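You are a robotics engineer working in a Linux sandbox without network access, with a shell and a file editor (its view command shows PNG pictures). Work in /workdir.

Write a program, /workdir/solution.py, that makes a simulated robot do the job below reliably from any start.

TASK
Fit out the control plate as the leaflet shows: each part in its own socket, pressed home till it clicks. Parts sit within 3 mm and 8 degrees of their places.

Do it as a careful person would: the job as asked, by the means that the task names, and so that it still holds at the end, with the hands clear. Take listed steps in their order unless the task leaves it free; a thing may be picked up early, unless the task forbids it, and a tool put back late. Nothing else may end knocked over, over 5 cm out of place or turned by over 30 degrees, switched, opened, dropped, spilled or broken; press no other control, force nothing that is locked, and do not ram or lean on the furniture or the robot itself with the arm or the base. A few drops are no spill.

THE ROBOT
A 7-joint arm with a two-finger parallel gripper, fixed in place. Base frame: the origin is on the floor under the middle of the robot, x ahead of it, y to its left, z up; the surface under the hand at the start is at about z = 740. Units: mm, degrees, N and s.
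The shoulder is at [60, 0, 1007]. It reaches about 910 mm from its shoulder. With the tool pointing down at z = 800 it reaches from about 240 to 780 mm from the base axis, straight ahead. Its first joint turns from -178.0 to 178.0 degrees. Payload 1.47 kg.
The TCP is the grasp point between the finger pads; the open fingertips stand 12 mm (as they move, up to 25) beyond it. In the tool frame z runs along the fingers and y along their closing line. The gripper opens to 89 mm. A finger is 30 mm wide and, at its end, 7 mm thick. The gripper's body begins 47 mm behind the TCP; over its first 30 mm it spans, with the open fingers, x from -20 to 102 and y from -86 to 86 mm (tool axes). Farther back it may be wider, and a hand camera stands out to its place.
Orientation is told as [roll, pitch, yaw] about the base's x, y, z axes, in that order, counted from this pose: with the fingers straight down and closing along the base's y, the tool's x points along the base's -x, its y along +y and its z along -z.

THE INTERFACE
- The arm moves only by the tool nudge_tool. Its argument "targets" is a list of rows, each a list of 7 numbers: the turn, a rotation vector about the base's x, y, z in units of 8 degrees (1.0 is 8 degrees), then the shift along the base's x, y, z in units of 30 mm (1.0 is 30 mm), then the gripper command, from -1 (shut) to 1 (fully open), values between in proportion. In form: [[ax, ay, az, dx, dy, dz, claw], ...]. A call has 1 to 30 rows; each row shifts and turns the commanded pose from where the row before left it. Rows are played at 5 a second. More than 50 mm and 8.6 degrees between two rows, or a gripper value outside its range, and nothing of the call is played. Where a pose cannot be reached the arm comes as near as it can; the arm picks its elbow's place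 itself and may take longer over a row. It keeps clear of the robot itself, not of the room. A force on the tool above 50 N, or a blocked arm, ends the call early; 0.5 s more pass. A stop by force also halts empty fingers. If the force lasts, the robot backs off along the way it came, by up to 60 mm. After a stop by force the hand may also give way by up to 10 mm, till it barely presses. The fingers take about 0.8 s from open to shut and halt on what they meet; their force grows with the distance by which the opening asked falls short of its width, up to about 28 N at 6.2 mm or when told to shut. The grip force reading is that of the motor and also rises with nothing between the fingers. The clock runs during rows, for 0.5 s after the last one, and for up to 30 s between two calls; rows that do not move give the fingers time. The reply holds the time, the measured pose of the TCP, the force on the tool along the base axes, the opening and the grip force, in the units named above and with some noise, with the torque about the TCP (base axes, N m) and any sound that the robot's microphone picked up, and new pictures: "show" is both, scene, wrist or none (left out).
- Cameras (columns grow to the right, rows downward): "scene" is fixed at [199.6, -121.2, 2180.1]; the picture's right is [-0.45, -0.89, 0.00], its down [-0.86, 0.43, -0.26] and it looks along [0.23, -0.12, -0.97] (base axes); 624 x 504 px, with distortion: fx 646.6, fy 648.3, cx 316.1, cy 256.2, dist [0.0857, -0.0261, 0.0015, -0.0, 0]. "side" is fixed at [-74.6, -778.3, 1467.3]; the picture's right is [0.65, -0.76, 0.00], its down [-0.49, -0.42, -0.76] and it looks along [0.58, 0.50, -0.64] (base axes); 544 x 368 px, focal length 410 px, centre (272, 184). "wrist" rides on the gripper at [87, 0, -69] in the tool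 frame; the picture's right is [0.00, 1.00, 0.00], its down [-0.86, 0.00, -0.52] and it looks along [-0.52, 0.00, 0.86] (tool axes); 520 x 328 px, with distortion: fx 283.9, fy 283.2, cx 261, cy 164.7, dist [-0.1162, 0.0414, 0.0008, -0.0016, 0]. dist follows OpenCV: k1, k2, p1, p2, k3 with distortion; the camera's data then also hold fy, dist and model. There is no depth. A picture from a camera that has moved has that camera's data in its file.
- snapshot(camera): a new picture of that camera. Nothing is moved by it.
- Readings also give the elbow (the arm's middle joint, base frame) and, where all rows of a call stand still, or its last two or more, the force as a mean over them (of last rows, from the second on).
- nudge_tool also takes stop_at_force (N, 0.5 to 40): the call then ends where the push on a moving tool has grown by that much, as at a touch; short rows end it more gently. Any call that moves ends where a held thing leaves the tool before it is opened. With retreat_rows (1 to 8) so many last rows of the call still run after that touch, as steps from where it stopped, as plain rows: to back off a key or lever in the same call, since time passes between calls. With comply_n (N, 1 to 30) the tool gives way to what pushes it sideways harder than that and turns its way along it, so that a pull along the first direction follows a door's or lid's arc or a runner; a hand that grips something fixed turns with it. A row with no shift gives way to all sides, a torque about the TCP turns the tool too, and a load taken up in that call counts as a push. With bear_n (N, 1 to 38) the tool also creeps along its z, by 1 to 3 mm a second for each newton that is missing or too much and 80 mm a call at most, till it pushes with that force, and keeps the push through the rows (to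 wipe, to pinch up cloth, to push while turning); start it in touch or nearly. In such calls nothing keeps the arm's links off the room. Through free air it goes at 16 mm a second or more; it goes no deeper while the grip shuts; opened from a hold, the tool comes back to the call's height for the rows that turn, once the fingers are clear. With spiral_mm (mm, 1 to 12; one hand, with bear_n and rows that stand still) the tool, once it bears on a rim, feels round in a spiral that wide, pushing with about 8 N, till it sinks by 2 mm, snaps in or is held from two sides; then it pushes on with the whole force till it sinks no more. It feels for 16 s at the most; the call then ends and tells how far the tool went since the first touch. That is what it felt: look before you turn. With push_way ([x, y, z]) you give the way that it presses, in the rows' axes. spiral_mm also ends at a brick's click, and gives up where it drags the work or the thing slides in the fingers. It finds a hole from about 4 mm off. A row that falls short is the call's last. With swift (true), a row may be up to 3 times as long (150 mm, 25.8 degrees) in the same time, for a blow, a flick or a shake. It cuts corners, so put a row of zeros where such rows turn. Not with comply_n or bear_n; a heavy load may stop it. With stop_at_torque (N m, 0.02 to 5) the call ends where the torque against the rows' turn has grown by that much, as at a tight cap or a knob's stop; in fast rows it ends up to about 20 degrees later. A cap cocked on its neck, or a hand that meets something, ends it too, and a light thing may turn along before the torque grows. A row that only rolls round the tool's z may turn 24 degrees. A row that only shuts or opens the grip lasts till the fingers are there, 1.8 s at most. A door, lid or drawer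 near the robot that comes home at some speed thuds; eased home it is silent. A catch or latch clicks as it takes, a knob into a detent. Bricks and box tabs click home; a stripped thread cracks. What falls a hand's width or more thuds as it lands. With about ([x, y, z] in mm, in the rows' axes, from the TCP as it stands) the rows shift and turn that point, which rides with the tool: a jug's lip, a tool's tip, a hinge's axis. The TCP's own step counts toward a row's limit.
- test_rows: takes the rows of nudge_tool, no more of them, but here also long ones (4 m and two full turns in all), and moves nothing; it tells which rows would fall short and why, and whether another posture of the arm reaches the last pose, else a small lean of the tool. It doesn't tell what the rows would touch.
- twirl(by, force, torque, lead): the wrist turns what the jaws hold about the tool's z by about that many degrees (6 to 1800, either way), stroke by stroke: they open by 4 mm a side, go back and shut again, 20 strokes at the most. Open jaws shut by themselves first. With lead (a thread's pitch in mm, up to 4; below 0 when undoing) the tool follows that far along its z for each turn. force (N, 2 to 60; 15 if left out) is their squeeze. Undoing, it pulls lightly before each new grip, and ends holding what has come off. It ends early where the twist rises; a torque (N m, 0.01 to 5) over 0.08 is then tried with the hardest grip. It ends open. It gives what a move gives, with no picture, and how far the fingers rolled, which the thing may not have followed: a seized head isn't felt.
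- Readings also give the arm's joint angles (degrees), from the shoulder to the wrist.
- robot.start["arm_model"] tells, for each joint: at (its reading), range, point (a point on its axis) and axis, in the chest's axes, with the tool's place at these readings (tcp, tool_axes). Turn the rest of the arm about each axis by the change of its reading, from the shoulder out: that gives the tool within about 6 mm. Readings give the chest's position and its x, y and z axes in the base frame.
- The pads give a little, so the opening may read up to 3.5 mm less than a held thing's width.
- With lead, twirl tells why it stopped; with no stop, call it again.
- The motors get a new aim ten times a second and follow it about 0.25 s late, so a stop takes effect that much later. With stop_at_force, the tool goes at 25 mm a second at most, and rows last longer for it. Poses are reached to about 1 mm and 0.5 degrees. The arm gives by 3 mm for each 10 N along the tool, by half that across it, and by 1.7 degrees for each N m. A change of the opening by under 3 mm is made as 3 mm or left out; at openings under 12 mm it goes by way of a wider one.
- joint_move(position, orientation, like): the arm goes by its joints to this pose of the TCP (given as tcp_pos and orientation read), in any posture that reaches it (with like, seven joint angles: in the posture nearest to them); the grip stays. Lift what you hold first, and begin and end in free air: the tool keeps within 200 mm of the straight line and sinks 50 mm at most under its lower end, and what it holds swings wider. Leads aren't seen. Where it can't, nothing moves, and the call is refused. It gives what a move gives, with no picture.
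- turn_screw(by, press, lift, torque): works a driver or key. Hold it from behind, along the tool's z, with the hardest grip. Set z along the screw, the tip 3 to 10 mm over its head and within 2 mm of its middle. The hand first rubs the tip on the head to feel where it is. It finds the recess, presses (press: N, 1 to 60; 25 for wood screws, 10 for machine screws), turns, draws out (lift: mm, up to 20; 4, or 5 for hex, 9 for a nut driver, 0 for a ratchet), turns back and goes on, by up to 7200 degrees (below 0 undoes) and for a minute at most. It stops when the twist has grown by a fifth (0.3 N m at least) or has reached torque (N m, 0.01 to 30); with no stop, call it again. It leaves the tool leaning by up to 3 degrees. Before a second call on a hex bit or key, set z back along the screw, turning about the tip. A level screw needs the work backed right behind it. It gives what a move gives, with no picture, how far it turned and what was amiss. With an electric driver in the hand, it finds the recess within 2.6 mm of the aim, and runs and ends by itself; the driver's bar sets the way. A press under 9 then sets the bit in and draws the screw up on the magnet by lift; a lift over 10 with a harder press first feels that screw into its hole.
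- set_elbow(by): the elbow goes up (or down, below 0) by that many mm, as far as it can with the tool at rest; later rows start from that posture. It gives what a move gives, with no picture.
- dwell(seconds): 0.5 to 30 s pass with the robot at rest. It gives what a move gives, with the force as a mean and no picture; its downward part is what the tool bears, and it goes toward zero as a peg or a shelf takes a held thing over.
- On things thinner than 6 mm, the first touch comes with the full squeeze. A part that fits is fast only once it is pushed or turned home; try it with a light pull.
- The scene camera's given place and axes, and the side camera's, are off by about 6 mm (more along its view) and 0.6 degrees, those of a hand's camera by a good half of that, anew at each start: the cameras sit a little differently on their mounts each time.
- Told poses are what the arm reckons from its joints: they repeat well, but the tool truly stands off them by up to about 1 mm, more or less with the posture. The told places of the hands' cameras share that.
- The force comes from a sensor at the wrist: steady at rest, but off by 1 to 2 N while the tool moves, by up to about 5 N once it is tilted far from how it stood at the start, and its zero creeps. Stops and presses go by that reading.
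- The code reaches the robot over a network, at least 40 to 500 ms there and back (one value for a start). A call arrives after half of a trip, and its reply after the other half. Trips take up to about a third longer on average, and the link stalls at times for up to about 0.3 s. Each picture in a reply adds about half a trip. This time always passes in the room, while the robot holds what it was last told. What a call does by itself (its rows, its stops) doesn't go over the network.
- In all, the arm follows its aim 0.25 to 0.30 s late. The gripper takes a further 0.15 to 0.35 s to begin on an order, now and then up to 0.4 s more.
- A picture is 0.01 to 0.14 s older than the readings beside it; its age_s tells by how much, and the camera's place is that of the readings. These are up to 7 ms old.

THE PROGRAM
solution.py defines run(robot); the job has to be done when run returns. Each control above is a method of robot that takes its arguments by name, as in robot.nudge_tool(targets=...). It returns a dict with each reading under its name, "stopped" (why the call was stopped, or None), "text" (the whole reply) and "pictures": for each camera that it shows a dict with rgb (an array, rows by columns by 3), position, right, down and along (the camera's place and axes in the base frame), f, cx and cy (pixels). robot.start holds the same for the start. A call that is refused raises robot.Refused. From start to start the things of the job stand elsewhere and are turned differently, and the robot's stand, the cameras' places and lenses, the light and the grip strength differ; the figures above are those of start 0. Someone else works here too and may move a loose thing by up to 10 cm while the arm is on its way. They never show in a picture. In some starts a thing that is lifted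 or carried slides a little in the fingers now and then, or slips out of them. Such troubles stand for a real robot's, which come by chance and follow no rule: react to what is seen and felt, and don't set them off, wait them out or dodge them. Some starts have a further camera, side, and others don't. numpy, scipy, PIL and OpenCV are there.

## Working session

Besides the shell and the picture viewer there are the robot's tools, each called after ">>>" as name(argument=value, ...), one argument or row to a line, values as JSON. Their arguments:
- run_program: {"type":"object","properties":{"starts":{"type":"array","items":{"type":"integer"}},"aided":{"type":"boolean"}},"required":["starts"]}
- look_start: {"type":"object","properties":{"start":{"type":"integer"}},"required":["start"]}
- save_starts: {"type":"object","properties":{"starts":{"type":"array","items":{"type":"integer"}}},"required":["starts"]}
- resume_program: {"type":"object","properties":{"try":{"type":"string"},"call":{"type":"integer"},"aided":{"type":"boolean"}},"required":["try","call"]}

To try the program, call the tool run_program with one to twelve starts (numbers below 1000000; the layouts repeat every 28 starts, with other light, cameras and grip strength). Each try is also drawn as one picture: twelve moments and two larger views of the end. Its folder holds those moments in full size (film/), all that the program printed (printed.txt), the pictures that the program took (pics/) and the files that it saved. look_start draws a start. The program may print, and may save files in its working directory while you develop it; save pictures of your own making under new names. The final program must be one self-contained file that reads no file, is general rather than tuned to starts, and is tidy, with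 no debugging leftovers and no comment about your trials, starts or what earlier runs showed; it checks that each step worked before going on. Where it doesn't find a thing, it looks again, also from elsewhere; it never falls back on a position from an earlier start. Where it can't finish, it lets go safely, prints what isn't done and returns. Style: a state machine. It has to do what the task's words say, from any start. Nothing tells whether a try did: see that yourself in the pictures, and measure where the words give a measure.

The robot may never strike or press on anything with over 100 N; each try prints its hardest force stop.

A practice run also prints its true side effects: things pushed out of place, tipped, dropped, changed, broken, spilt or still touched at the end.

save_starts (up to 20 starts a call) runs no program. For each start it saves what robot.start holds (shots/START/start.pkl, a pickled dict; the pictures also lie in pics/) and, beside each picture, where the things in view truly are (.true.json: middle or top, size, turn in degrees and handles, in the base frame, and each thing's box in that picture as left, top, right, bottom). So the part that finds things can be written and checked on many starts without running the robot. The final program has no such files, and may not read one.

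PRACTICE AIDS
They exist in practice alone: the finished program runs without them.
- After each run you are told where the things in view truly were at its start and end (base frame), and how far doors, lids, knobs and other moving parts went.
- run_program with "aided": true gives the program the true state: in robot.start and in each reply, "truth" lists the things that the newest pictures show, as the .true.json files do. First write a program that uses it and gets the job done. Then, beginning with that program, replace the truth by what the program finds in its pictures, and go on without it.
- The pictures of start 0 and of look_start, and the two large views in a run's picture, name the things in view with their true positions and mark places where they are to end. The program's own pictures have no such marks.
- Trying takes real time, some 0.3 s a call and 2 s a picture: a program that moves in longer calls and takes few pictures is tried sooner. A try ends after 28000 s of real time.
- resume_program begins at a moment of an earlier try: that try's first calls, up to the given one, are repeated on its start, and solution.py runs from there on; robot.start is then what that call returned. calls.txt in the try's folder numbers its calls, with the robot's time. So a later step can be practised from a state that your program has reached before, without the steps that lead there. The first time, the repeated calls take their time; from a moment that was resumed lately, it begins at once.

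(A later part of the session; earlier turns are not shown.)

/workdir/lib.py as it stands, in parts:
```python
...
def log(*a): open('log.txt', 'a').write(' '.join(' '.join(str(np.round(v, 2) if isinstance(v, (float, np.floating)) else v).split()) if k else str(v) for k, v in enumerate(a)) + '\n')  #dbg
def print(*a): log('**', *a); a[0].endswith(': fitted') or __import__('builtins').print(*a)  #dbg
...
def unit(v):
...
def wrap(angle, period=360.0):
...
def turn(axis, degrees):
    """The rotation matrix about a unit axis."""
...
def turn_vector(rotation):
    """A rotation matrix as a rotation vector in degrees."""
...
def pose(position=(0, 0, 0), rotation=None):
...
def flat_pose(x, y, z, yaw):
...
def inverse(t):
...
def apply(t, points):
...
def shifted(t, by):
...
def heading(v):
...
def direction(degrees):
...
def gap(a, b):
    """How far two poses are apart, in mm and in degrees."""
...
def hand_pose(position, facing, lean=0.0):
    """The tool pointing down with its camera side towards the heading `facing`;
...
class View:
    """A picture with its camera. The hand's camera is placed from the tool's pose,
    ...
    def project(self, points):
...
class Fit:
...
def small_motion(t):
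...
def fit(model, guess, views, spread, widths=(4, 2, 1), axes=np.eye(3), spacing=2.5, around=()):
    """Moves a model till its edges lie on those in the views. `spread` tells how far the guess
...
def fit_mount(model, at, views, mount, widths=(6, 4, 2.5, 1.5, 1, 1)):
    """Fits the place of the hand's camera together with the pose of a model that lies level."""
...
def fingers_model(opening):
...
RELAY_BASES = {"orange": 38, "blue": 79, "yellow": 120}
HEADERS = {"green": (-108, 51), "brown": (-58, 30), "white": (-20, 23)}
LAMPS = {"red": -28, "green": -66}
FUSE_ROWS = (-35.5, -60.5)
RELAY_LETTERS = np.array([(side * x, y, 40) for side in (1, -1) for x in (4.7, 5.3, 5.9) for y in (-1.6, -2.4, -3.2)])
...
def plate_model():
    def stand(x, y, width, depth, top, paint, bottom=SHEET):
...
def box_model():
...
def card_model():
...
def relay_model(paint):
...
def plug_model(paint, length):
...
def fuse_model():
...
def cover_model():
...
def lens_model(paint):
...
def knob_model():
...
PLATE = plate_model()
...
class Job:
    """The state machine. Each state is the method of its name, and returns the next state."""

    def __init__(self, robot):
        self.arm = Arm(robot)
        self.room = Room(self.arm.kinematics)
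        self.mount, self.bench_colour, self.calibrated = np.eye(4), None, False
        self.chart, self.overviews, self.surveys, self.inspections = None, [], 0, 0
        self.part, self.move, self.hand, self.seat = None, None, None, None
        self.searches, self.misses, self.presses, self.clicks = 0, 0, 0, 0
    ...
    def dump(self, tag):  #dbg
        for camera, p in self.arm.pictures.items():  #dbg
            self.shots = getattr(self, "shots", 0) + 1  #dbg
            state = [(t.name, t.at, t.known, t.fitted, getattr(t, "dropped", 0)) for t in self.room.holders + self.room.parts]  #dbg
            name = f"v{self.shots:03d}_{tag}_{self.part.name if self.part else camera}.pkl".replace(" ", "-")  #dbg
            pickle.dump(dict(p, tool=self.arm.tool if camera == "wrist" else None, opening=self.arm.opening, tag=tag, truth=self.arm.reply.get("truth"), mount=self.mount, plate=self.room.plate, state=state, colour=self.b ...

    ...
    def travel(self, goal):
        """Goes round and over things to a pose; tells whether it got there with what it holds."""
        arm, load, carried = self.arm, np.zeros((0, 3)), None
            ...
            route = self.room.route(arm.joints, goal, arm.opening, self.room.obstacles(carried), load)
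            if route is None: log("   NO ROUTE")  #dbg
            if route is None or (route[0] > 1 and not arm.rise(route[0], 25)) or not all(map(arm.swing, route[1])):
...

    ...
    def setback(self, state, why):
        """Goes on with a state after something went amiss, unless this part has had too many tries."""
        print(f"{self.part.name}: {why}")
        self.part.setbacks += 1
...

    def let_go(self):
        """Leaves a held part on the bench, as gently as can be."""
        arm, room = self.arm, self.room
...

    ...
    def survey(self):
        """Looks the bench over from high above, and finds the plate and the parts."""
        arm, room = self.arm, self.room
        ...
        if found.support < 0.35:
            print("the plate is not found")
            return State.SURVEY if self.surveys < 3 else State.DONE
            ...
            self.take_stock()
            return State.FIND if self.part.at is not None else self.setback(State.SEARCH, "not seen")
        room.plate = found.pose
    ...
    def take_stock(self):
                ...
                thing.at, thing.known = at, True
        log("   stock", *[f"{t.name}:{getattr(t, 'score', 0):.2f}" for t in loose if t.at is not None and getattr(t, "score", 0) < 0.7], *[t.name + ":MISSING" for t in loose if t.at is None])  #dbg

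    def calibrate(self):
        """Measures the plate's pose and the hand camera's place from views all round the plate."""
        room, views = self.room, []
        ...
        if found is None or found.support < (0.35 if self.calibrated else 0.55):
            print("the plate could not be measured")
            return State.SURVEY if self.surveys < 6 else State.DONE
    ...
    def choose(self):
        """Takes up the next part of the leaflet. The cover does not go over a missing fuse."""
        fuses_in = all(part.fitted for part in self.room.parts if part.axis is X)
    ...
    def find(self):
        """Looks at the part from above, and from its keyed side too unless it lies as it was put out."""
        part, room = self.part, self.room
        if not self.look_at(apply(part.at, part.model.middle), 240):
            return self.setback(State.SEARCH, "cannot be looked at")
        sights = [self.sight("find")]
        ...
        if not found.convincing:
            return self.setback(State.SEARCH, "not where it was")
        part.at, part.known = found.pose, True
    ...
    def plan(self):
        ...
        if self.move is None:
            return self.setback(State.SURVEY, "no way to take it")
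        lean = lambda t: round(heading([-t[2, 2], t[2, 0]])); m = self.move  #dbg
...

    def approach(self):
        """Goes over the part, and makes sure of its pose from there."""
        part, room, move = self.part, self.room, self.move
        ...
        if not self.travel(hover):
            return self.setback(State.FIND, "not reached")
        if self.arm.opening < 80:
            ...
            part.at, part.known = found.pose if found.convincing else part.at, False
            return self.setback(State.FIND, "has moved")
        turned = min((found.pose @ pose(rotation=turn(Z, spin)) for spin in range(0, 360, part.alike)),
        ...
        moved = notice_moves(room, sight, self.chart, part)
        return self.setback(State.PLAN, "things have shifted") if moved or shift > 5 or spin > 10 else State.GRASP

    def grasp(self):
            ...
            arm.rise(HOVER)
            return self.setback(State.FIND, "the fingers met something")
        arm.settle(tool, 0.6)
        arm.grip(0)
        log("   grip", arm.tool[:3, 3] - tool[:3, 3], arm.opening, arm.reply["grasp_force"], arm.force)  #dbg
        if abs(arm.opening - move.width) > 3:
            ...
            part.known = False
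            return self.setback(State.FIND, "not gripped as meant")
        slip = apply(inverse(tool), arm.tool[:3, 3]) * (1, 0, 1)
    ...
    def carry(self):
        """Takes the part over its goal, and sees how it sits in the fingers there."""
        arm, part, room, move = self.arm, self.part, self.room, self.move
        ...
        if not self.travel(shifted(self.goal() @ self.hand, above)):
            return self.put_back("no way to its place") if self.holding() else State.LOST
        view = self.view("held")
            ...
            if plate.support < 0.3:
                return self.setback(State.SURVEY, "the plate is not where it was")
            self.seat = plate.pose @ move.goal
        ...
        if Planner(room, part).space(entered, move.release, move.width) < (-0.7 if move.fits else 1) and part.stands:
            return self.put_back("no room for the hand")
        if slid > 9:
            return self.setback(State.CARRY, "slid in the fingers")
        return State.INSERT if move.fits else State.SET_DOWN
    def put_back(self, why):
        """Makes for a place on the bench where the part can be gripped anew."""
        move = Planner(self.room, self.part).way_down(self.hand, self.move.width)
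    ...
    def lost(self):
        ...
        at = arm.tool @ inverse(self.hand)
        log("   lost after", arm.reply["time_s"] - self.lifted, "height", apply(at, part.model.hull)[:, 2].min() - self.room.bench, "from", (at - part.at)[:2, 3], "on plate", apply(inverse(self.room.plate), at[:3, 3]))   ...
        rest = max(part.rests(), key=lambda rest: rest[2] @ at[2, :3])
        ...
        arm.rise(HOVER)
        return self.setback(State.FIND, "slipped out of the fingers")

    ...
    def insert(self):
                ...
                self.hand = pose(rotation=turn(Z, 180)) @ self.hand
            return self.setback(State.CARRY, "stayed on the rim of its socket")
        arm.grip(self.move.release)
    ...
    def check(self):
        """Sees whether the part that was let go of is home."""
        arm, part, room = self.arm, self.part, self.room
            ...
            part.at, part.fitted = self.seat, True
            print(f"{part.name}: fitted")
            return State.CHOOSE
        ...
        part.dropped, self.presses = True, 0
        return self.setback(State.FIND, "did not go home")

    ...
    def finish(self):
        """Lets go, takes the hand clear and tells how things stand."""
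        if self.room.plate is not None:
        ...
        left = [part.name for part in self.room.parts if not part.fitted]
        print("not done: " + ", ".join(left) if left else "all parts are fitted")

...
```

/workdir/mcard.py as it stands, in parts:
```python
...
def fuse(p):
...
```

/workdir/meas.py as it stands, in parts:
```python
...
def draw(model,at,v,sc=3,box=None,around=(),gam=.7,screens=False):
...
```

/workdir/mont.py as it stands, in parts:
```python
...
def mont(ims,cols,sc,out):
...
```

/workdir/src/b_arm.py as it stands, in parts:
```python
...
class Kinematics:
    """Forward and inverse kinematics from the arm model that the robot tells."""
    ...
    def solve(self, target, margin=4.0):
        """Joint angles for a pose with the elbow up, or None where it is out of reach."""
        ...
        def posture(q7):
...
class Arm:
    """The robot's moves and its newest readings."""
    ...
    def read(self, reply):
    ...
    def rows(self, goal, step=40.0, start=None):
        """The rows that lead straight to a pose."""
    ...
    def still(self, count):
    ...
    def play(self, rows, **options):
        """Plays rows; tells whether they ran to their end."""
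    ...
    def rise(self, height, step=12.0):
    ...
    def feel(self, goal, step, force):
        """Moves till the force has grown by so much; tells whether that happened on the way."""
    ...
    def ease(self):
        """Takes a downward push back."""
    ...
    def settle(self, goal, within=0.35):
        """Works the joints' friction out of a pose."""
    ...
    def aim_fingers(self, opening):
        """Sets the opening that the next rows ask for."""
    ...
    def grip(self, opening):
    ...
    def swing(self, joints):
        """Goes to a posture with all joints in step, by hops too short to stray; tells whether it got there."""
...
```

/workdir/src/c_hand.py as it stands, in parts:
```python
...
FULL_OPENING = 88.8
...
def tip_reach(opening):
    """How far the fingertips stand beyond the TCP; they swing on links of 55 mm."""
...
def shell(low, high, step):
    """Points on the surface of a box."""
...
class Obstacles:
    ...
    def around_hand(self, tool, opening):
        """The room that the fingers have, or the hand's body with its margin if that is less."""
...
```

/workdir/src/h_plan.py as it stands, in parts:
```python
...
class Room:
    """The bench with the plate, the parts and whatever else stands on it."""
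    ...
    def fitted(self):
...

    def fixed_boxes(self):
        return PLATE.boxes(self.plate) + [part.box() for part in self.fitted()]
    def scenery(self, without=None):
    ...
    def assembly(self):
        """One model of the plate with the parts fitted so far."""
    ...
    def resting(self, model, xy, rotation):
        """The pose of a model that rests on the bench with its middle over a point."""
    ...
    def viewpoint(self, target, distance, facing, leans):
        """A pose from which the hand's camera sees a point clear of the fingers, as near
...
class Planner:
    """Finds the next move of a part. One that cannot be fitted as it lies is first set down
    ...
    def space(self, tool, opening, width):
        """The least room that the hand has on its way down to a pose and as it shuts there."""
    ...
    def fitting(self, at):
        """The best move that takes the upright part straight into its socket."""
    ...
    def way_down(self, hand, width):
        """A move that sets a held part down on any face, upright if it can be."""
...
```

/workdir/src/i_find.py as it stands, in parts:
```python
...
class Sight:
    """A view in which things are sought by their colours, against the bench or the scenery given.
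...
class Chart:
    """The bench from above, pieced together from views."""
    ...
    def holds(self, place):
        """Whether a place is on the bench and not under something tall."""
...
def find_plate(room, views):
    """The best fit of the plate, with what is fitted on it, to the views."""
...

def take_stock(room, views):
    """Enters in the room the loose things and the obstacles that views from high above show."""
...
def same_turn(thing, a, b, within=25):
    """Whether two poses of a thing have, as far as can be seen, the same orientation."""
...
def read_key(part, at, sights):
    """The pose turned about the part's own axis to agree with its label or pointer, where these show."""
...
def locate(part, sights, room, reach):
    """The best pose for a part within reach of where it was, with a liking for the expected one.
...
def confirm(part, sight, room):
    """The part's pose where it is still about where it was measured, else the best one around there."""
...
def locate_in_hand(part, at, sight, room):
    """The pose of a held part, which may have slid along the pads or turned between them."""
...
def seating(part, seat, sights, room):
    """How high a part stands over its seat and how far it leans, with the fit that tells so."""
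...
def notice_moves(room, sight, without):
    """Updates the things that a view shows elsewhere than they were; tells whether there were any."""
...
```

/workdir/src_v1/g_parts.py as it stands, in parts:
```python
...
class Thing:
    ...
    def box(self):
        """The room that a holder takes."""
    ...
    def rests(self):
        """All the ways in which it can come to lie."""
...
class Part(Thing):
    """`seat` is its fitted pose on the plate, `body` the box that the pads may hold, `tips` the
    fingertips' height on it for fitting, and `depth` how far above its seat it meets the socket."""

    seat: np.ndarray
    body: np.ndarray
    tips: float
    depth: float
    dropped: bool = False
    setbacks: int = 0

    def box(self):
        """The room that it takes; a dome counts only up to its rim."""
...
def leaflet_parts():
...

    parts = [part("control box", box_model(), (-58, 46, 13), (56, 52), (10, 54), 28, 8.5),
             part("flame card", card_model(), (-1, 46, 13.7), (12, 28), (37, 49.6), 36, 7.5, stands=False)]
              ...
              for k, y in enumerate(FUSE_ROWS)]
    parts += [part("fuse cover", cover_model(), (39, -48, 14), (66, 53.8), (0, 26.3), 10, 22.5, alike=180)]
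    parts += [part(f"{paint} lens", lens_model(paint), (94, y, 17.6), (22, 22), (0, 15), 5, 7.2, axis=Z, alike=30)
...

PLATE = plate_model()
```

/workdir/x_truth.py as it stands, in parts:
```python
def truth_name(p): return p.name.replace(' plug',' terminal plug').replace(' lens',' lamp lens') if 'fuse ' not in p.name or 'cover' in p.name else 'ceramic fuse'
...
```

```bash
cd /workdir && python3 - <<'E'
import re
s=open('src/g_parts.py').read()
s=s.replace('''    """`seat` is its fitted pose on the plate, `body` the box that the pads may hold, `tips` the
    fingertips' height on it for fitting, and `depth` how far above its seat it meets the socket."""

    seat: np.ndarray
    body: np.ndarray
    tips: float
    depth: float
    dropped: bool = False
    setbacks: int = 0
''','''    """`seat` is its fitted pose on the plate, `body` the box that the pads may hold, and `tips` the
    fingertips' height on it for fitting. It meets its socket `depth` above its seat, is safely in it
    below `catch`, and clicks under less than `push`; `thumb` is where its top may be pressed.
    `letters` are inked points of a label that tells its way round. A `dropped` part may lie anyhow."""

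    seat: np.ndarray
    body: np.ndarray
    tips: float
    depth: float
    catch: float = 5.0
    push: float = 21.0
    thumb: tuple = (0, 0)
    letters: np.ndarray = None
    dropped: bool = False
    clicked: bool = False
    setbacks: int = 0
''')
a=s.index('    parts = [part("control box"'); b=s.index('PLATE = plate_model()')
s=s[:a]+'''    parts = [part("control box", box_model(), (-58, 46, 13), (56, 52), (10, 54), 28, 8.5, thumb=(0, 10)),
             part("flame card", card_model(), (-1, 46, 13.7), (12, 28), (37, 49.6), 36, 7.5, stands=False)]
    parts += [part(f"{paint} relay", relay_model(paint), (x, 46, 16.6), (22, 28), (8, 40), 20, 7,
                   lies=turn(Y, -90), letters=RELAY_LETTERS) for paint, x in RELAY_BASES.items()]
    parts += [part(f"{paint} plug", plug_model(paint, length), (x, -50, 12.5), (length, 16), (8, 28), 13, 8,
                   lies=turn(X, 90)) for paint, (x, length) in HEADERS.items()]
    parts += [part(f"fuse {k + 1}", fuse_model(), (39, y, 22.2), (51, 14), (0, 14), 4, 6.5,
                   catch=1.2, push=13, axis=X, alike=180) for k, y in enumerate(FUSE_ROWS)]
    parts += [part("fuse cover", cover_model(), (39, -48, 14), (66, 53.8), (0, 26.3), 10, 22.5, catch=2.5, push=18, alike=180)]
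    parts += [part(f"{paint} lens", lens_model(paint), (94, y, 17.6), (22, 22), (0, 15), 5, 7.2, axis=Z, alike=30)
              for paint, y in LAMPS.items()]
    return parts + [part("timer knob", knob_model(), (125, -47, 20), (23.4, 23.4), (0, 17), 5, 9, axis=Z)]


'''+s[b:]
open('src/g_parts.py','w').write(s)

s=open('src/h_plan.py').read()
s=s.replace('''    def fixed_boxes(self):''','''    def place_plate(self, at):
        self.plate = flat_pose(*at[:2, 3], self.bench, heading(at[:3, 0]))
        for part in self.fitted():
            part.at = self.plate @ part.seat

    def fixed_boxes(self):''')
open('src/h_plan.py','w').write(s)
E
cat > src/z_main.py <<'E'
# ------------------------------------------------------------------ the job

class State(enum.Enum):
    SURVEY = enum.auto()
    CALIBRATE = enum.auto()
    CHOOSE = enum.auto()
    FIND = enum.auto()
    SEARCH = enum.auto()
    PLAN = enum.auto()
    APPROACH = enum.auto()
    GRASP = enum.auto()
    CARRY = enum.auto()
    SET_DOWN = enum.auto()
    LOST = enum.auto()
    INSERT = enum.auto()
    CHECK = enum.auto()
    PRESS = enum.auto()
    INSPECT = enum.auto()
    DONE = enum.auto()


MOST_SETBACKS = 24
MOST_SURVEYS = 14
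HOVER = 50.0


class Job:
    """The state machine. Each state is the method of its name, and returns the next state."""

    def __init__(self, robot):
        self.arm = Arm(robot)
        self.room = Room(self.arm.kinematics)
        self.mount, self.bench_colour, self.calibrated = np.eye(4), None, False
        self.overviews, self.surveys, self.inspections = [], 0, 0
        self.part, self.move, self.hand, self.seat = None, None, None, None
        self.searches, self.misses, self.presses, self.nudge = 0, 0, 0, np.zeros(3)

    def run(self):
        state = State.SURVEY
        try:
            while state is not State.DONE:
                log(int(self.arm.reply["time_s"]), f"#{self.arm.calls}", state.name, self.part.name if self.part else "")  #dbg
                state = getattr(self, state.name.lower())()
        finally:
            self.finish()

    # -------------------------------------------------------------- looking and travelling

    def view(self, tag="", show="wrist"):
        arm = self.arm
        arm.play(arm.still(2), show=show)
        view = View(arm.pictures["wrist"], arm.tool, self.mount, self.bench_colour)
        view.screens = [(fingers_model(arm.opening), arm.tool)]
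        self.bench_colour = view.bench if self.bench_colour is None else self.bench_colour
        self.dump(tag)  #dbg
        return view
    def dump(self, tag):  #dbg
        for camera, p in self.arm.pictures.items():  #dbg
            self.shots = getattr(self, "shots", 0) + 1  #dbg
            state = [(t.name, t.at, t.known, t.fitted, getattr(t, "dropped", 0)) for t in self.room.holders + self.room.parts]  #dbg
            name = f"v{self.shots:03d}_{tag}_{self.part.name if self.part else camera}.pkl".replace(" ", "-")  #dbg
            pickle.dump(dict(p, tool=self.arm.tool if camera == "wrist" else None, opening=self.arm.opening, tag=tag, truth=self.arm.reply.get("truth"), mount=self.mount, plate=self.room.plate, state=state, colour=self.bench_colour, hand=self.hand, part=self.part and self.part.name, fixtures=self.room.fixtures, seat=self.seat, q=self.arm.joints), open(name, "wb"))  #dbg
        log("   v", self.shots, tag)  #dbg

    def sight(self, tag=""):
        """A new view to seek the part in: against the bench with all else masked or,
        if it was dropped, against all that it may lie on."""
        view, part, room = self.view(tag), self.part, self.room
        if part.dropped:
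            return Sight(view, scenery=room.scenery(part))
        others = [thing.box() for thing in room.known(part) if thing.known and not thing.fitted]
        return Sight(view, room.fixed_boxes() + others)

    def holding(self):
        return self.hand is not None and abs(self.arm.opening - self.move.width) < 4

    def travel(self, goal):
        """Goes round and over things to a pose; tells whether it got there with what it holds."""
        arm, load, carried = self.arm, np.zeros((0, 3)), None
        if self.hand is not None:
            carried = self.part
            load = apply(inverse(self.hand), shell(carried.model.low, carried.model.high, 9))
        elif arm.opening < 80 and arm.tool[2, 3] > self.room.bench + 100:
            arm.grip(FULL_OPENING)
        if max(gap(arm.tool, goal)) > 12:
            route = self.room.route(arm.joints, goal, arm.opening, self.room.obstacles(carried), load)
            if route is None: log("   NO ROUTE")  #dbg
            if route is None or (route[0] > 1 and not arm.rise(route[0], 25)) or not all(map(arm.swing, route[1])):
                return False
        return arm.move(goal, 25) and (carried is None or self.holding())

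    def look_at(self, target, distance, spin=0, leans=(10, 25, 40, 55)):
        """Goes where the hand's camera sees a point, facing so many degrees off outward."""
        tool = self.room.viewpoint(target, distance, self.outward(target) + spin, leans)
        return tool is not None and self.travel(tool)

    def outward(self, place):
        return heading(place - self.arm.kinematics.shoulder)

    def setback(self, state, why):
        """Goes on with a state after something went amiss, unless this part has had too many tries."""
        print(f"{self.part.name}: {why}")
        self.part.setbacks += 1
        if self.part.setbacks < MOST_SETBACKS:
            return state
        self.let_go()
        return State.CHOOSE

    def let_go(self):
        """Leaves a held part on the bench, as gently as can be."""
        arm, room = self.arm, self.room
        if self.holding():
            move = Planner(room, self.part).way_down(self.hand, self.move.width)
            if move:
                self.travel(shifted(move.goal @ self.hand, Z * 8))
        if self.hand is not None:
            self.release_below()

    def release_below(self):
        """Lowers what may still be between the fingers till it touches, and opens them.
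        The part is taken to lie below them, on the face that was lowest."""
        arm, part, room = self.arm, self.part, self.room
        arm.play(arm.still(4))
        if arm.opening > 2:
            arm.feel(shifted(arm.tool, Z * (room.bench + 22 - arm.tool[2, 3])), 3, 4)
            arm.grip(arm.opening + 12)
        at = arm.tool @ inverse(self.hand)
        rest = max(part.rests(), key=lambda rest: rest[2] @ at[2, :3])
        level = turn(Z, turn_vector(at[:3, :3] @ rest.T)[2]) @ rest
        part.at = room.resting(part.model, apply(at, part.model.middle)[:2], level)
        part.known, part.dropped, self.hand = False, True, None
        arm.rise(HOVER)

    # -------------------------------------------------------------- taking stock

    def survey(self):
        """Looks the bench over from high above, and finds the plate and the parts."""
        arm, room = self.arm, self.room
        self.surveys += 1
        if self.surveys > MOST_SURVEYS:
            return State.DONE
        if arm.tool[2, 3] < room.bench + 250 and room.plate is not None:
            self.travel(hand_pose((400, 0, room.bench + 340), 0, 20))
        self.overviews, offset = [], 11 * (self.surveys % 3 - 1)
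        for k, (azimuth, reach, lean) in enumerate(((-66, 580, 33), (-22, 580, 33), (22, 580, 33), (66, 580, 33),
                                                    (30, 390, 20), (-30, 390, 20))):
            place = arm.kinematics.shoulder * (1, 1, 0) + reach * direction(azimuth + offset) + (room.bench + 360) * Z
            arm.swing(arm.kinematics.solve(hand_pose(place, azimuth + offset, lean)))
            self.overviews.append(self.view("survey", "both" if k in (0, 3) else "wrist"))
            if "scene" in arm.pictures:
                self.overviews.append(View(arm.pictures["scene"]))
        room.chart = Chart([Sight(view) for view in self.overviews], room.bench)
        found = find_plate(room, [view for view in self.overviews if view.tool is not None])
        log("   plate", found.pose[:3, 3], heading(found.pose[:3, 0]), found.support)  #dbg
        if found.support < 0.3:
            print("the plate is not found")
            return State.SURVEY
        unmoved = self.calibrated and np.less(gap(found.pose, room.plate), (5, 2)).all() and self.hand is None
        if not unmoved:
            room.place_plate(found.pose)
        self.take_stock()
        if not unmoved:
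            return State.CALIBRATE
        return State.FIND if self.part.at is not None else self.setback(State.SEARCH, "not seen")

    def take_stock(self):
        """Enters the loose things anew from the overviews. One that they do not show keeps its old place."""
        room = self.room
        for view in self.overviews:
            if view.tool is not None:
                view.pose = view.told @ self.mount
            else:
                seen = fit(room.assembly(), room.plate, [view], (15, 15, 0.1, 0.01, 0.01, 0.7), (7, 4, 2, 1)).pose
                view.pose = room.plate @ inverse(seen) @ view.pose
        loose = [thing for thing in room.holders + room.parts
                 if not thing.fitted and (thing is not self.part or self.hand is None)]
        before = [(thing.at, thing.known) for thing in loose]
        for thing in loose:
            thing.at, thing.known = None, False
        room.chart = Chart([Sight(view) for view in self.overviews], room.bench)
        take_stock(room, self.overviews)
        log("   stock", *[f"{t.name}:{getattr(t, 'score', 0):.2f}" for t in loose if t.at is not None and getattr(t, "score", 0) < 0.7], *[t.name + ":MISSING" for t in loose if t.at is None])  #dbg
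        for thing, (at, known) in zip(loose, before):
            if thing.at is None:
                thing.at = at
            elif known and np.linalg.norm(apply(thing.at, thing.model.middle) - apply(at, thing.model.middle)) < 12:
                thing.at, thing.known = at, True

    def calibrate(self):
        """Measures the plate's pose and the hand camera's place from views all round the plate."""
        room, views = self.room, []
        for spin, lean in ((0, 20), (75, 15), (150, -10), (0, -10), (-75, 15), (-150, -10)):
            if self.look_at(room.plate[:3, 3], 245, spin, (lean, lean + 15, lean + 30)):
                views.append(self.view("plate"))
        mount, found = fit_mount(room.assembly(), room.plate, views, self.mount) if len(views) > 2 else (None, None)
        if found is not None: log("   calib", len(views), small_motion(mount) * [1, 1, 1, 57.3, 57.3, 57.3], found.pose[:3, 3], heading(found.pose[:3, 0]), found.support)  #dbg
        if found is None or found.support < 0.5:
            print("the plate could not be measured")
            return State.SURVEY
        room.bench, self.mount, self.calibrated = found.pose[2, 3], mount, True
        room.place_plate(found.pose)
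        self.take_stock()
        return State.CARRY if self.hand is not None else State.CHOOSE

    # -------------------------------------------------------------- finding a part

    def choose(self):
        """Takes up the next part of the leaflet. The cover does not go over a missing fuse."""
        fuses_in = all(part.fitted for part in self.room.parts if part.axis is X)
        todo = [part for part in self.room.parts if not part.fitted and part.setbacks < MOST_SETBACKS
                and (fuses_in or part.name != "fuse cover")]
        if not todo:
            return State.INSPECT
        self.part, self.searches, self.misses, self.presses = todo[0], 0, 0, 0
        if self.part.clicked:
            self.seat = self.part.at
            return State.PRESS
        return State.FIND if self.part.at is not None else State.SURVEY

    def find(self):
        """Looks at the part from above, and from its keyed side too unless it lies as it was put out."""
        part, room = self.part, self.room
        if not self.look_at(apply(part.at, part.model.middle), 240):
            return self.setback(State.SEARCH, "cannot be looked at")
        sights = [self.sight("find")]
        found = locate(part, sights, room, 150)
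        if part.dropped or (found.convincing and not part.stands):
            self.report(found)  #dbg
            if found.convincing:
                part.at, part.known = found.pose, False
            middle = apply(part.at, part.model.middle)
            if self.look_at(middle, 200, self.keyed_side() if found.convincing else 80, (-15, 0, 20, 45)):
                found = locate(part, sights + [self.sight("key")], room, 50 if found.convincing else 150)
        self.report(found)  #dbg
        if not found.convincing:
            return self.setback(State.SEARCH, "not where it was")
        part.at, part.known = found.pose, True
        notice_moves(room, sights[0], part)
        return State.PLAN
    def report(self, found):  #dbg
        m = self.part.model.middle; rival = [r.merit for r in locate.results if not same_turn(self.part, r.pose, found.pose)]  #dbg
        log("   found", apply(found.pose, m) - apply(self.part.at, m), gap(found.pose, self.part.at)[1], "up", found.pose[2, :3].round(2), found.support, found.colour, "rival", max(rival, default=0) - found.merit, "key", getattr(read_key, "margin", "")); read_key.margin = ""  #dbg

    def keyed_side(self):
        """How many degrees off outward the side lies that tells the part's way round."""
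        at = self.part.at
        outward = self.outward(at[:3, 3])
        if abs(at[2, 2]) < 0.7:
            return wrap(heading(-at[:3, 2]) - outward)
        return wrap(heading(at[:3, 1] if self.part.stands else at[:3, 0]) - outward, 180)

    def search(self):
        """Looks, in turn, round the place where the part was, over the whole bench and over the plate."""
        part, room = self.part, self.room
        self.searches += 1
        if part.at is None or self.searches % 3 == 2:
            return State.SURVEY
        part.dropped |= self.searches > 2
        places = [apply(part.at, part.model.middle)] if self.searches % 3 else apply(room.plate, [(-70, 0, 20), (70, 0, 20)])
        for place in places:
            sights = [self.sight("search") for spin in (60, -60) if self.look_at(place, 300, spin, (15, 30, 45))]
            for group in [[sight] for sight in sights] + [sights] * (part.dropped and len(sights) > 1):
                found = locate(part, group, room, 350 if self.searches % 3 else 1500)
                self.report(found)  #dbg
                if found.convincing:
                    part.at, part.known = found.pose, False
                    return State.FIND
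        return self.setback(State.SEARCH, "not found")

    # -------------------------------------------------------------- fetching it

    def plan(self):
        self.move = Planner(self.room, self.part).plan()
        if self.move is None:
            return self.setback(State.SURVEY if self.part.setbacks % 3 == 1 else State.FIND, "no way to take it")
        lean = lambda t: round(heading([-t[2, 2], t[2, 0]])); m = self.move  #dbg
        log("   move", self.part.at[:3, 3].round(), lean(self.part.at @ m.hand), m.opening, m.width, m.release, "fit" if m.fits else (lean(m.goal @ m.hand), m.goal[:2, 3].round()))  #dbg
        return State.APPROACH

    def approach(self):
        """Goes over the part, and makes sure of its pose from there."""
        part, room, move = self.part, self.room, self.move
        obstacles = room.obstacles(part)
        hovers = [shifted(part.at @ move.hand, Z * (HOVER + more)) for more in (0, 20, 45)]
        hover = next((tool for tool in hovers if obstacles.around_hand(tool, FULL_OPENING) > 6), hovers[0])
        if not self.travel(hover):
            return self.setback(State.FIND, "not reached")
        if self.arm.opening < 80:
            self.arm.grip(FULL_OPENING)
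        sight = self.sight("approach")
        found = confirm(part, sight, room)
        self.report(found)  #dbg
        spins = range(0, 360, 180 if part.letters is not None else part.alike)
        turned = min((found.pose @ pose(rotation=turn(Z, spin)) for spin in spins), key=lambda at: gap(at, part.at)[1])
        if part.alike < 90 and part.at[2, 2] > 0.9:
            turned[:3, :3] = part.at[:3, :3]
        shift, spin = gap(turned, part.at)
        if not found.convincing or shift > 25 or spin > 25:
            part.at, part.known = found.pose if found.convincing else part.at, False
            return self.setback(State.FIND, "has moved")
        if not same_turn(part, turned, found.pose):
            part.at = found.pose
            return self.setback(State.PLAN, "stands the other way round")
        part.at = turned
        moved = notice_moves(room, sight, part)
        return self.setback(State.PLAN, "things have shifted") if moved or shift > 5 or spin > 10 else State.GRASP

    def grasp(self):
        """Takes the part and lifts it a little. One that holds fast in its socket is home already."""
        arm, part, move = self.arm, self.part, self.move
        tool = part.at @ move.hand
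        arm.aim_fingers(move.opening)
        arm.play(arm.rows(shifted(tool, Z * 42), 8) + arm.still(3))
        if arm.feel(shifted(tool, Z * 8), 5, 7) or arm.feel(tool, 2, 6) and arm.tool[2, 3] > tool[2, 3] + 2:
            return self.give_up_grasp("the fingers met something")
        arm.settle(tool, 0.6)
        arm.grip(0)
        log("   grip", arm.tool[:3, 3] - tool[:3, 3], arm.opening, arm.reply["grasp_force"], arm.force)  #dbg
        if abs(arm.opening - move.width) > 3:
            arm.grip(move.opening)
            return self.give_up_grasp("not gripped as meant")
        self.hand = move.hand @ pose(apply(inverse(tool), arm.tool[:3, 3]) * (1, 0, 1))
        self.lifted = arm.reply["time_s"]  #dbg
        if not arm.feel(shifted(arm.tool, Z * 14), 4, 10) or not self.holding():
            return State.CARRY if self.holding() else State.LOST
        log("   resists", arm.tool[:3, 3] - tool[:3, 3], arm.force, arm.stopped)  #dbg
        self.seat = self.room.plate @ part.seat
        if arm.tool[2, 3] > tool[2, 3] + 4 or np.linalg.norm(part.at[:3, 3] - self.seat[:3, 3]) > 2.5:
            return State.CARRY if arm.rise(10, 3) and self.holding() else State.LOST
        part.clicked = True
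        return self.leave_in_socket()

    def give_up_grasp(self, why):
        self.arm.rise(HOVER)
        self.part.known, self.part.dropped = False, True
        return self.setback(State.FIND, why)

    def goal(self):
        return self.room.plate @ self.move.goal if self.move.fits else self.move.goal

    def carry(self):
        """Takes the part over its goal, and sees how it sits in the fingers there."""
        arm, part, room, move = self.arm, self.part, self.room, self.move
        above = Z * (part.depth + 7 if move.fits else 12)
        if not self.travel(shifted(self.goal() @ self.hand, above)):
            return self.put_back("no way to its place") if self.holding() else State.LOST
        view = self.view("held")
        if not self.holding():
            return State.LOST
        view.light = 0.3
        found = locate_in_hand(part, arm.tool @ inverse(self.hand), Sight(view), room)
        log("   held", small_motion(inverse(arm.tool) @ found.pose @ self.hand) * [1, 1, 1, 57.3, 57.3, 57.3], found.support, found.colour)  #dbg
        slid = sum(gap(found.pose, arm.tool @ inverse(self.hand)))
        self.hand, part.at = inverse(found.pose) @ arm.tool, found.pose
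        view.screens.append((part.model, found.pose))
        view.light = 1.0
        if move.fits:
            plate = fit(room.assembly(), room.plate, [view], (1.5, 1.5, 0.6, 0.1, 0.1, 0.3), (3, 1.5, 1), spacing=3)
            log("   plate", (plate.pose @ move.goal - self.goal())[:3, 3], gap(plate.pose, room.plate)[1], plate.support, plate.points)  #dbg
            if plate.support < 0.3:
                return self.setback(State.SURVEY, "the plate is not where it was")
            self.seat = plate.pose @ move.goal
            room.place_plate(plate.pose)
        else:
            notice_moves(room, Sight(view, room.fixed_boxes()), part)
        entered = shifted(self.goal() @ self.hand, Z * (min(3.5, part.depth / 2) if move.fits else 0))
        if Planner(room, part).space(entered, move.release, move.width) < (-0.7 if move.fits else 1) and part.stands:
            return self.put_back("no room for the hand")
        if slid > 9:
            return self.setback(State.CARRY, "slid in the fingers")
        return State.INSERT if move.fits else State.SET_DOWN

    def put_back(self, why):
        """Makes for a place on the bench where the part can be gripped anew."""
        move = Planner(self.room, self.part).way_down(self.hand, self.move.width)
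        if move is None:
            self.let_go()
            return self.setback(State.FIND, why)
        self.move = move
        return self.setback(State.CARRY, why)

    def set_down(self):
        arm, part = self.arm, self.part
        tool = self.goal() @ self.hand
        if not arm.feel(shifted(tool, Z * 3), 3, 5):
            arm.settle(shifted(tool, Z * 3), 0.7)
            arm.feel(shifted(tool, -Z * 4), 0.7, 2.5)
        arm.ease()
        if not self.holding():
            return State.LOST
        log("   set", arm.tool[:3, 3] - tool[:3, 3], arm.force)  #dbg
        arm.grip(self.move.release)
        part.at, part.known, self.hand = self.goal(), not part.dropped, None
        arm.rise(35, 8)
        return State.FIND if part.dropped else State.PLAN

    def lost(self):
        log("   lost after", self.arm.reply["time_s"] - self.lifted, "height", apply(self.arm.tool @ inverse(self.hand), self.part.model.hull)[:, 2].min() - self.room.bench, "on plate", apply(inverse(self.room.plate), self.arm.tool[:3, 3]), self.arm.opening)  #dbg
        self.release_below()
        return self.setback(State.FIND, "slipped out of the fingers")

    # -------------------------------------------------------------- fitting it

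    def push_rows(self, tool):
        """Rows down to a pose and beyond. They bear a little towards the base, as the arm gives outward."""
        inward = -direction(self.outward(tool[:3, 3]))
        return self.arm.rows(tool, 1.2) + self.arm.rows(shifted(tool, 10 * (0.2 * inward - Z)), 1.2, tool)

    def insert(self):
        """Pushes the held part into its socket till it clicks. After a miss it aims a little
        aside, or feels round for the socket."""
        arm, part, clicks = self.arm, self.part, self.arm.clicks
        home = self.seat @ self.hand
        tool = shifted(home, self.nudge * (self.misses > 0) - 0.3 * direction(self.outward(home[:3, 3])))
        ready = shifted(tool, Z * (part.depth + 2.5))
        arm.move(ready, 4)
        arm.settle(ready, 0.3)
        if not self.holding():
            return State.LOST
        log("   ready", arm.tool[:3, 3] - home[:3, 3], "aim", tool[:3, 3] - home[:3, 3])  #dbg
        if self.misses % 3 == 2 and part.axis is not X:
            arm.play(arm.still(10), bear_n=part.push, spiral_mm=2.5, push_way=[0, 0, -1])
            log("   spiral", arm.tool[:3, 3] - home[:3, 3], arm.force, arm.stopped)  #dbg
        elif not (part.depth > 12 and arm.feel(shifted(tool, Z * 5), 2.5, 6)):
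            arm.play(self.push_rows(tool), stop_at_force=part.push)
        off = arm.tool[:3, 3] - home[:3, 3]
        log("   pushed", off, arm.force, arm.clicks - clicks)  #dbg
        if arm.clicks == clicks and off[2] < part.catch and self.holding():
            arm.ease()
            arm.play(self.push_rows(shifted(arm.tool, -Z * 3)), stop_at_force=part.push + 6)
            log("   again", arm.tool[:3, 3] - home[:3, 3], arm.force, arm.clicks - clicks)  #dbg
        arm.ease()
        part.clicked = arm.clicks > clicks
        if part.clicked or off[2] < part.catch or not self.holding():
            return self.leave_in_socket()
        arm.rise(part.depth + 7 - off[2], 3)
        return self.miss(off)

    def miss(self, off):
        """Chooses the next aim. A fuse can only miss lengthwise; a part that keeps missing is looked at anew."""
        part = self.part
        self.misses += 1
        if self.misses > 5:
            self.misses, part.dropped = 0, True
            return self.put_back("does not go into its socket")
        way = -off * (1, 1, 0) if self.misses == 1 else turn(Z, 180 if part.axis is X else 100) @ self.nudge
        if part.axis is X:
            way = self.seat[:3, 0] * (self.seat[:3, 0] @ way)
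        self.nudge = unit(way) * (0.7 if self.misses < 3 else 1.2)
        return self.setback(State.CARRY, "stayed on the rim of its socket")

    def leave_in_socket(self):
        self.arm.grip(self.move.release)
        self.part.at, self.part.known, self.hand, self.presses = self.seat, True, None, 0
        self.arm.rise(HOVER, 8)
        return State.CHECK

    def check(self):
        """Sees whether the part that was let go of is home."""
        part = self.part
        self.arm.grip(FULL_OPENING)
        height, lean, found = seating(part, self.seat, [Sight(self.view("check"))], self.room)
        log("   seen", height, lean, found.support, found.colour, part.clicked)  #dbg
        seen = found.support > 0.35
        if part.clicked and (self.presses or (seen and height < 2.5 and lean < 6)):
            part.fitted = True
            print(f"{part.name}: fitted")
            return State.CHOOSE
        if self.presses < 2 and (part.clicked or (seen and height < part.catch + 1)):
            return State.PRESS
        part.known, part.dropped = False, True
        return self.setback(State.FIND, "did not go home")

    def press(self):
        """Presses the part home with the tips of the shut fingers, and feels whether its top is where it should be."""
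        arm, part, clicks = self.arm, self.part, self.arm.clicks
        self.presses += 1
        planner, top = Planner(self.room, part), apply(self.seat, (*part.thumb, part.model.high[2])) + Z * tip_reach(0)
        spins = (0, 180) if part.axis is X else (0, 180, 90, -90)
        tools = [hand_pose(top, heading(self.seat[:3, 0]) + spin) for spin in spins]
        tool = min((tool for tool in tools if planner.space(tool, 0, 0) > 0), key=planner.wrist_cost, default=None)
        if tool is None or not self.travel(shifted(tool, Z * (HOVER - 10))):
            return self.setback(State.CHECK, "cannot be pressed")
        arm.grip(0)
        if not arm.feel(shifted(tool, Z * (part.catch + 3)), 4, 5):
            arm.play(self.push_rows(tool), stop_at_force=part.push + 4 * self.presses)
        height = arm.tool[2, 3] - tool[2, 3]
        log("   pressed", arm.tool[:3, 3] - tool[:3, 3], arm.force, arm.clicks - clicks)  #dbg
        part.clicked = (part.clicked or arm.clicks > clicks) and -3.5 < height < 2
        arm.rise(HOVER - 10 - height, 6)
        return State.CHECK

    # -------------------------------------------------------------- the end

    def inspect(self):
        """Looks the plate over for parts that have come up again, to have them pressed."""
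        room, self.part, sights = self.room, None, []
        self.inspections += 1
        if self.inspections > 2:
            return State.DONE
        for x, y in ((-70, 40), (70, 40), (70, -40), (-70, -40)):
            place = apply(room.plate, (x, y, 30))
            if self.look_at(place, 200, wrap(heading(room.plate[:3, 1] * y) - self.outward(place)), (-12, 0, 45, 60)):
                view = self.view("inspect")
                seen = fit(room.assembly(), room.plate, [view], (1.5, 1.5, 0.6, 0.1, 0.1, 0.3), (3, 1.5, 1), spacing=3)
                view.pose = room.plate @ inverse(seen.pose) @ view.pose
                sights.append(Sight(view))
        doubtful = []
        for part in room.fitted():
            if sights and part.axis is not X:
                height, lean, found = seating(part, part.at, sights, room)
                log("   inspect", part.name, height, lean, found.support, found.colour)  #dbg
                doubtful += [part] * bool(height > 1.8 or lean > 5 or found.support < 0.25)
        for part in doubtful:
            print(f"{part.name}: may have come up")
            part.fitted = False
        return State.CHOOSE if doubtful else State.DONE

    def finish(self):
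        """Lets go, takes the hand clear and tells how things stand."""
        if self.room.plate is not None:
            self.let_go()
            if not self.travel(hand_pose((380, 0, self.room.bench + 260), 0)):
                self.arm.rise(80)
        left = [part.name for part in self.room.parts if not part.fitted]
        print("not done: " + ", ".join(left) if left else "all parts are fitted")


def run(robot):
    Job(robot).run()
E
python3 build.py && python3 -c "import lib" && cat calib0.py mont.py th.py
```

```text
from lib import *
import pickle,glob,sys
from builtins import print
from scipy.optimize import least_squares
np.set_printoptions(precision=2,suppress=True,linewidth=170)
def load(run,pat='*'): return [pickle.load(open(f,'rb')) for f in sorted(glob.glob(f'{run}/v*_{pat}.pkl'))]
if __name__=='__main__':
    P=load('runs/007_start15'); V=[View(p,p['tool']) for p in P]
    E=np.array([np.r_[(inverse(p['tool'])@v.told)[:3,3],turn_vector((inverse(p['tool'])@v.told)[:3,:3]@(inverse(P[0]['tool'])@V[0].told)[:3,:3].T)] for p,v in zip(P,V)]); print(E.mean(0),E.std(0))
    sift=cv2.SIFT_create(contrastThreshold=0.03); F=[]
    for v in V:
        k,d=sift.detectAndCompute(cv2.cvtColor(v.rgb,cv2.COLOR_RGB2GRAY),None); u=np.array([x.pt for x in k])-0.25
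        r=v.rays(u)@v.pose[:3,:3]; F.append((r,d))
    M=[]
    def epi(i,j,a,b,m):
        A,B=V[i].told@m,V[j].told@m; t=unit(B[:3,3]-A[:3,3]); ra,rb=a@A[:3,:3].T,b@B[:3,:3].T
        n=np.cross(t,ra); n2=np.cross(t,rb); return 284*(n*rb).sum(1)/np.sqrt((n**2).sum(1)+(n2**2).sum(1))
    for i in range(len(V)):
        for j in range(i):
            m=[a for a,b in cv2.BFMatcher().knnMatch(F[i][1],F[j][1],k=2) if a.distance<.65*b.distance]
            if len(m)<6: continue
            a,b=F[i][0][[x.queryIdx for x in m]],F[j][0][[x.trainIdx for x in m]]
            ok=abs(epi(i,j,a,b,np.eye(4)))<12
            M.append((i,j,a[ok],b[ok]))
    f=lambda x:np.concatenate([epi(*m,twist(x*[1,1,1,.01,.01,.01])) for m in M])
    x=least_squares(f,np.zeros(6),loss='cauchy',f_scale=2).x; x=least_squares(f,x,loss='cauchy',f_scale=.5).x
    print(x,len(f(x)),np.median(abs(f(x))),np.median(abs(f(0*x))))
    m=twist(x*[1,1,1,.01,.01,.01]); np.save('mount15.npy',m); print(inverse(P[0]['tool'])@V[0].told@m)
    for i,v in enumerate(V): print(i,apply(inverse(flat_pose(590,-190,740,-90)),v.pose[:3,3]).round(),int(angle_between(v.pose[:3,2],-Z)),end='; ')
import sys,cv2,pickle,numpy as np
def load(f):
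    if f.endswith('.pkl'):
        r=pickle.load(open(f,'rb')); return list(r['pictures'].values())[0]['rgb'][:,:,::-1]
    return cv2.imread(f)
def mont(ims,cols,sc,out):
    ims=[cv2.resize(i,None,fx=sc,fy=sc,interpolation=cv2.INTER_CUBIC) for i in ims]
    h=max(i.shape[0] for i in ims); w=max(i.shape[1] for i in ims)
    rows=(len(ims)+cols-1)//cols
    M=np.zeros((rows*h,cols*w,3),np.uint8)
    for k,i in enumerate(ims): M[k//cols*h:k//cols*h+i.shape[0],k%cols*w:k%cols*w+i.shape[1]]=i
    cv2.imwrite(out,M)
if __name__=='__main__':
    mont([load(f) for f in sys.argv[4:]],int(sys.argv[2]),float(sys.argv[3]),sys.argv[1])
# th.py RUN N... : in-hand fit overlay: expected | found
from meas import *
import lib
ims=[]
for n in sys.argv[2:]:
    f=glob.glob(f'runs/{sys.argv[1]}/v{int(n):03d}_*')[0]; p=pickle.load(open(f,'rb'))
    part=next(q for q in leaflet_parts() if q.name==p['part'])
    v=View(p,p['tool'],p['mount'],p['colour']); v.screens=[(fingers_model(p['opening']),p['tool'])]; v.light=.3
    at=p['tool']@inverse(p['hand'])
    class R: plate=p['plate']
    fo=locate_in_hand(part,at,Sight(v),R)
    e=refine(part,at,[Sight(v)],(2.5,.3,2,.5,4,.5),v.tool[:3,:3],[(PLATE,R.plate)],(4,2.5,1.5,1))
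    print(n,small_motion(inverse(p['tool'])@fo.pose@p['hand'])*[1,1,1,57.3,57.3,57.3],fo.support,fo.colour,'exp',small_motion(inverse(p['tool'])@e.pose@p['hand'])*[1,1,1,57.3,57.3,57.3],e.support,e.colour)
    c=v.project(apply(at,part.model.middle)).astype(int); box=np.r_[c-48,c+48]
    ims+=[draw(part.model,a,v,4,box) for a in (at,e.pose,fo.pose)]
mont(ims,6,.66,'/tmp/m.png')
```

```bash
cd /workdir && python3 - <<'E'
s=open('src/z_main.py').read()
s=s.replace('''        view.screens.append((part.model, found.pose))
        view.light = 1.0
        if move.fits:
            plate = fit(room.assembly(), room.plate, [view], (1.5, 1.5, 0.6, 0.1, 0.1, 0.3), (3, 1.5, 1), spacing=3)
''','''        view.screens.append((part.model, found.pose))
        view.light = 1.0
        if move.fits:
            plate = locate_plate(view, room)
''')
s=s.replace('''                seen = fit(room.assembly(), room.plate, [view], (1.5, 1.5, 0.6, 0.1, 0.1, 0.3), (3, 1.5, 1), spacing=3)
                view.pose = room.plate @ inverse(seen.pose) @ view.pose
''','''                view.pose = room.plate @ inverse(locate_plate(view, room).pose) @ view.pose
''')
open('src/z_main.py','w').write(s)
s=open('src/i_find.py').read()
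s=s.replace('''def take_stock(room, views):''','''def locate_plate(view, room):
    """The fit of the plate to one near view, which takes out the arm's error in that posture."""
    return fit(PLATE, room.plate, [view], (1.5, 1.5, 0.6, 0.1, 0.1, 0.3), (3, 1.5, 1), spacing=3,
               around=[(part.model, part.at) for part in room.fitted()])


def take_stock(room, views):''')
open('src/i_find.py','w').write(s)
E
python3 build.py && python3 -c "import lib"
cat > dv.py <<'E'
# helpers: rebuild room + views from saved pickles
from meas import *
import json
exec(open('x_truth.py').read())
def pk(run,n): return pickle.load(open(glob.glob(f'runs/{run}/v{int(n):03d}_*')[0],'rb'))
def vw(p):
    v=View(p,p['tool'],p['mount'] if p['tool'] is not None else np.eye(4),p['colour'] if p['tool'] is not None else None)
    if p['tool'] is not None: v.screens=[(fingers_model(p['opening']),p['tool'])]
    return v
def rm(run,p,chart=False):
    s=int(run.split('start')[1].split('_')[0])%28
    room=Room(Kinematics(pickle.load(open(f'shots/{s}/start.pkl','rb')))); room.plate=p['plate']; room.fixtures=p['fixtures']
    if room.plate is not None: room.bench=room.plate[2,3]
    st={s[0]:s for s in p['state']}
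    for t in room.holders+room.parts:
        _,t.at,t.known,t.fitted,d=st[t.name]
        if t in room.parts: t.dropped=bool(d)
    if chart:
        V=[vw(dict(pk(run,n),mount=p['mount'])) for n in range(1,9)]
        room.chart=Chart([Sight(v) for v in V],room.bench)
    return room,next((q for q in room.parts if q.name==p['part']),None)
def sg(p,room,part):
    v=vw(p)
    if part.dropped: return Sight(v,scenery=room.scenery(part))
    return Sight(v,room.fixed_boxes()+[t.box() for t in room.known(part) if t.known and not t.fitted])
E
cat > tl2.py <<'E'
# tl2.py RUN reach N N.. : locate a dropped part in these views together
from dv import *
run=sys.argv[1]; P=[pk(run,n) for n in sys.argv[3:]]; room,part=rm(run,P[0]); part.dropped=True; part.known=False
S=[sg(p,room,part) for p in P]; t0=time.time(); f=locate(part,S,room,float(sys.argv[2])); print(time.time()-t0)
for r in locate.results[:5]: print(apply(r.pose,part.model.middle),r.pose[2,:3],round(r.support,2),round(r.colour,2))
print([ (t['centre'],t['tilt'],t['yaw']) for p in P[:1] for t in p['truth'] or [] if t['name']==truth_name(part)])
ims=[]
for s in S:
    c=s.view.project(apply(f.pose,part.model.middle)).astype(int); box=np.r_[np.maximum(c-55,0),c+55]
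    ims.append(draw(part.model,f.pose,s.view,3,box,around=room.scenery(part)))
mont(ims,4,1,'/tmp/m.png')
E
ls runs/012_start5/v07*; timeout 200 python3 tl2.py 012_start5 350 77 78
```

```text
runs/012_start5/v070_held_green-plug.pkl
runs/012_start5/v071_approach_green-plug.pkl
runs/012_start5/v072_find_green-plug.pkl
runs/012_start5/v073_approach_green-plug.pkl
runs/012_start5/v074_held_green-plug.pkl
runs/012_start5/v075_approach_green-plug.pkl
runs/012_start5/v076_find_green-plug.pkl
runs/012_start5/v077_search_green-plug.pkl
runs/012_start5/v078_search_green-plug.pkl
runs/012_start5/v079_survey_green-plug.pkl
1.4890937805175781
[490.35 316.65 774.71] [-0.01  1.   -0.07] 0.74 0.95
[490.32 316.78 773.07] [ 0.01  1.   -0.07] 0.73 0.95
[490.42 316.75 774.92] [ 0.01  1.   -0.06] 0.72 0.95
[490.44 316.61 774.59] [-0.01  1.   -0.08] 0.7 0.95
[490.49 316.75 775.1 ] [ 0.02  1.   -0.07] 0.68 0.94
[]
```

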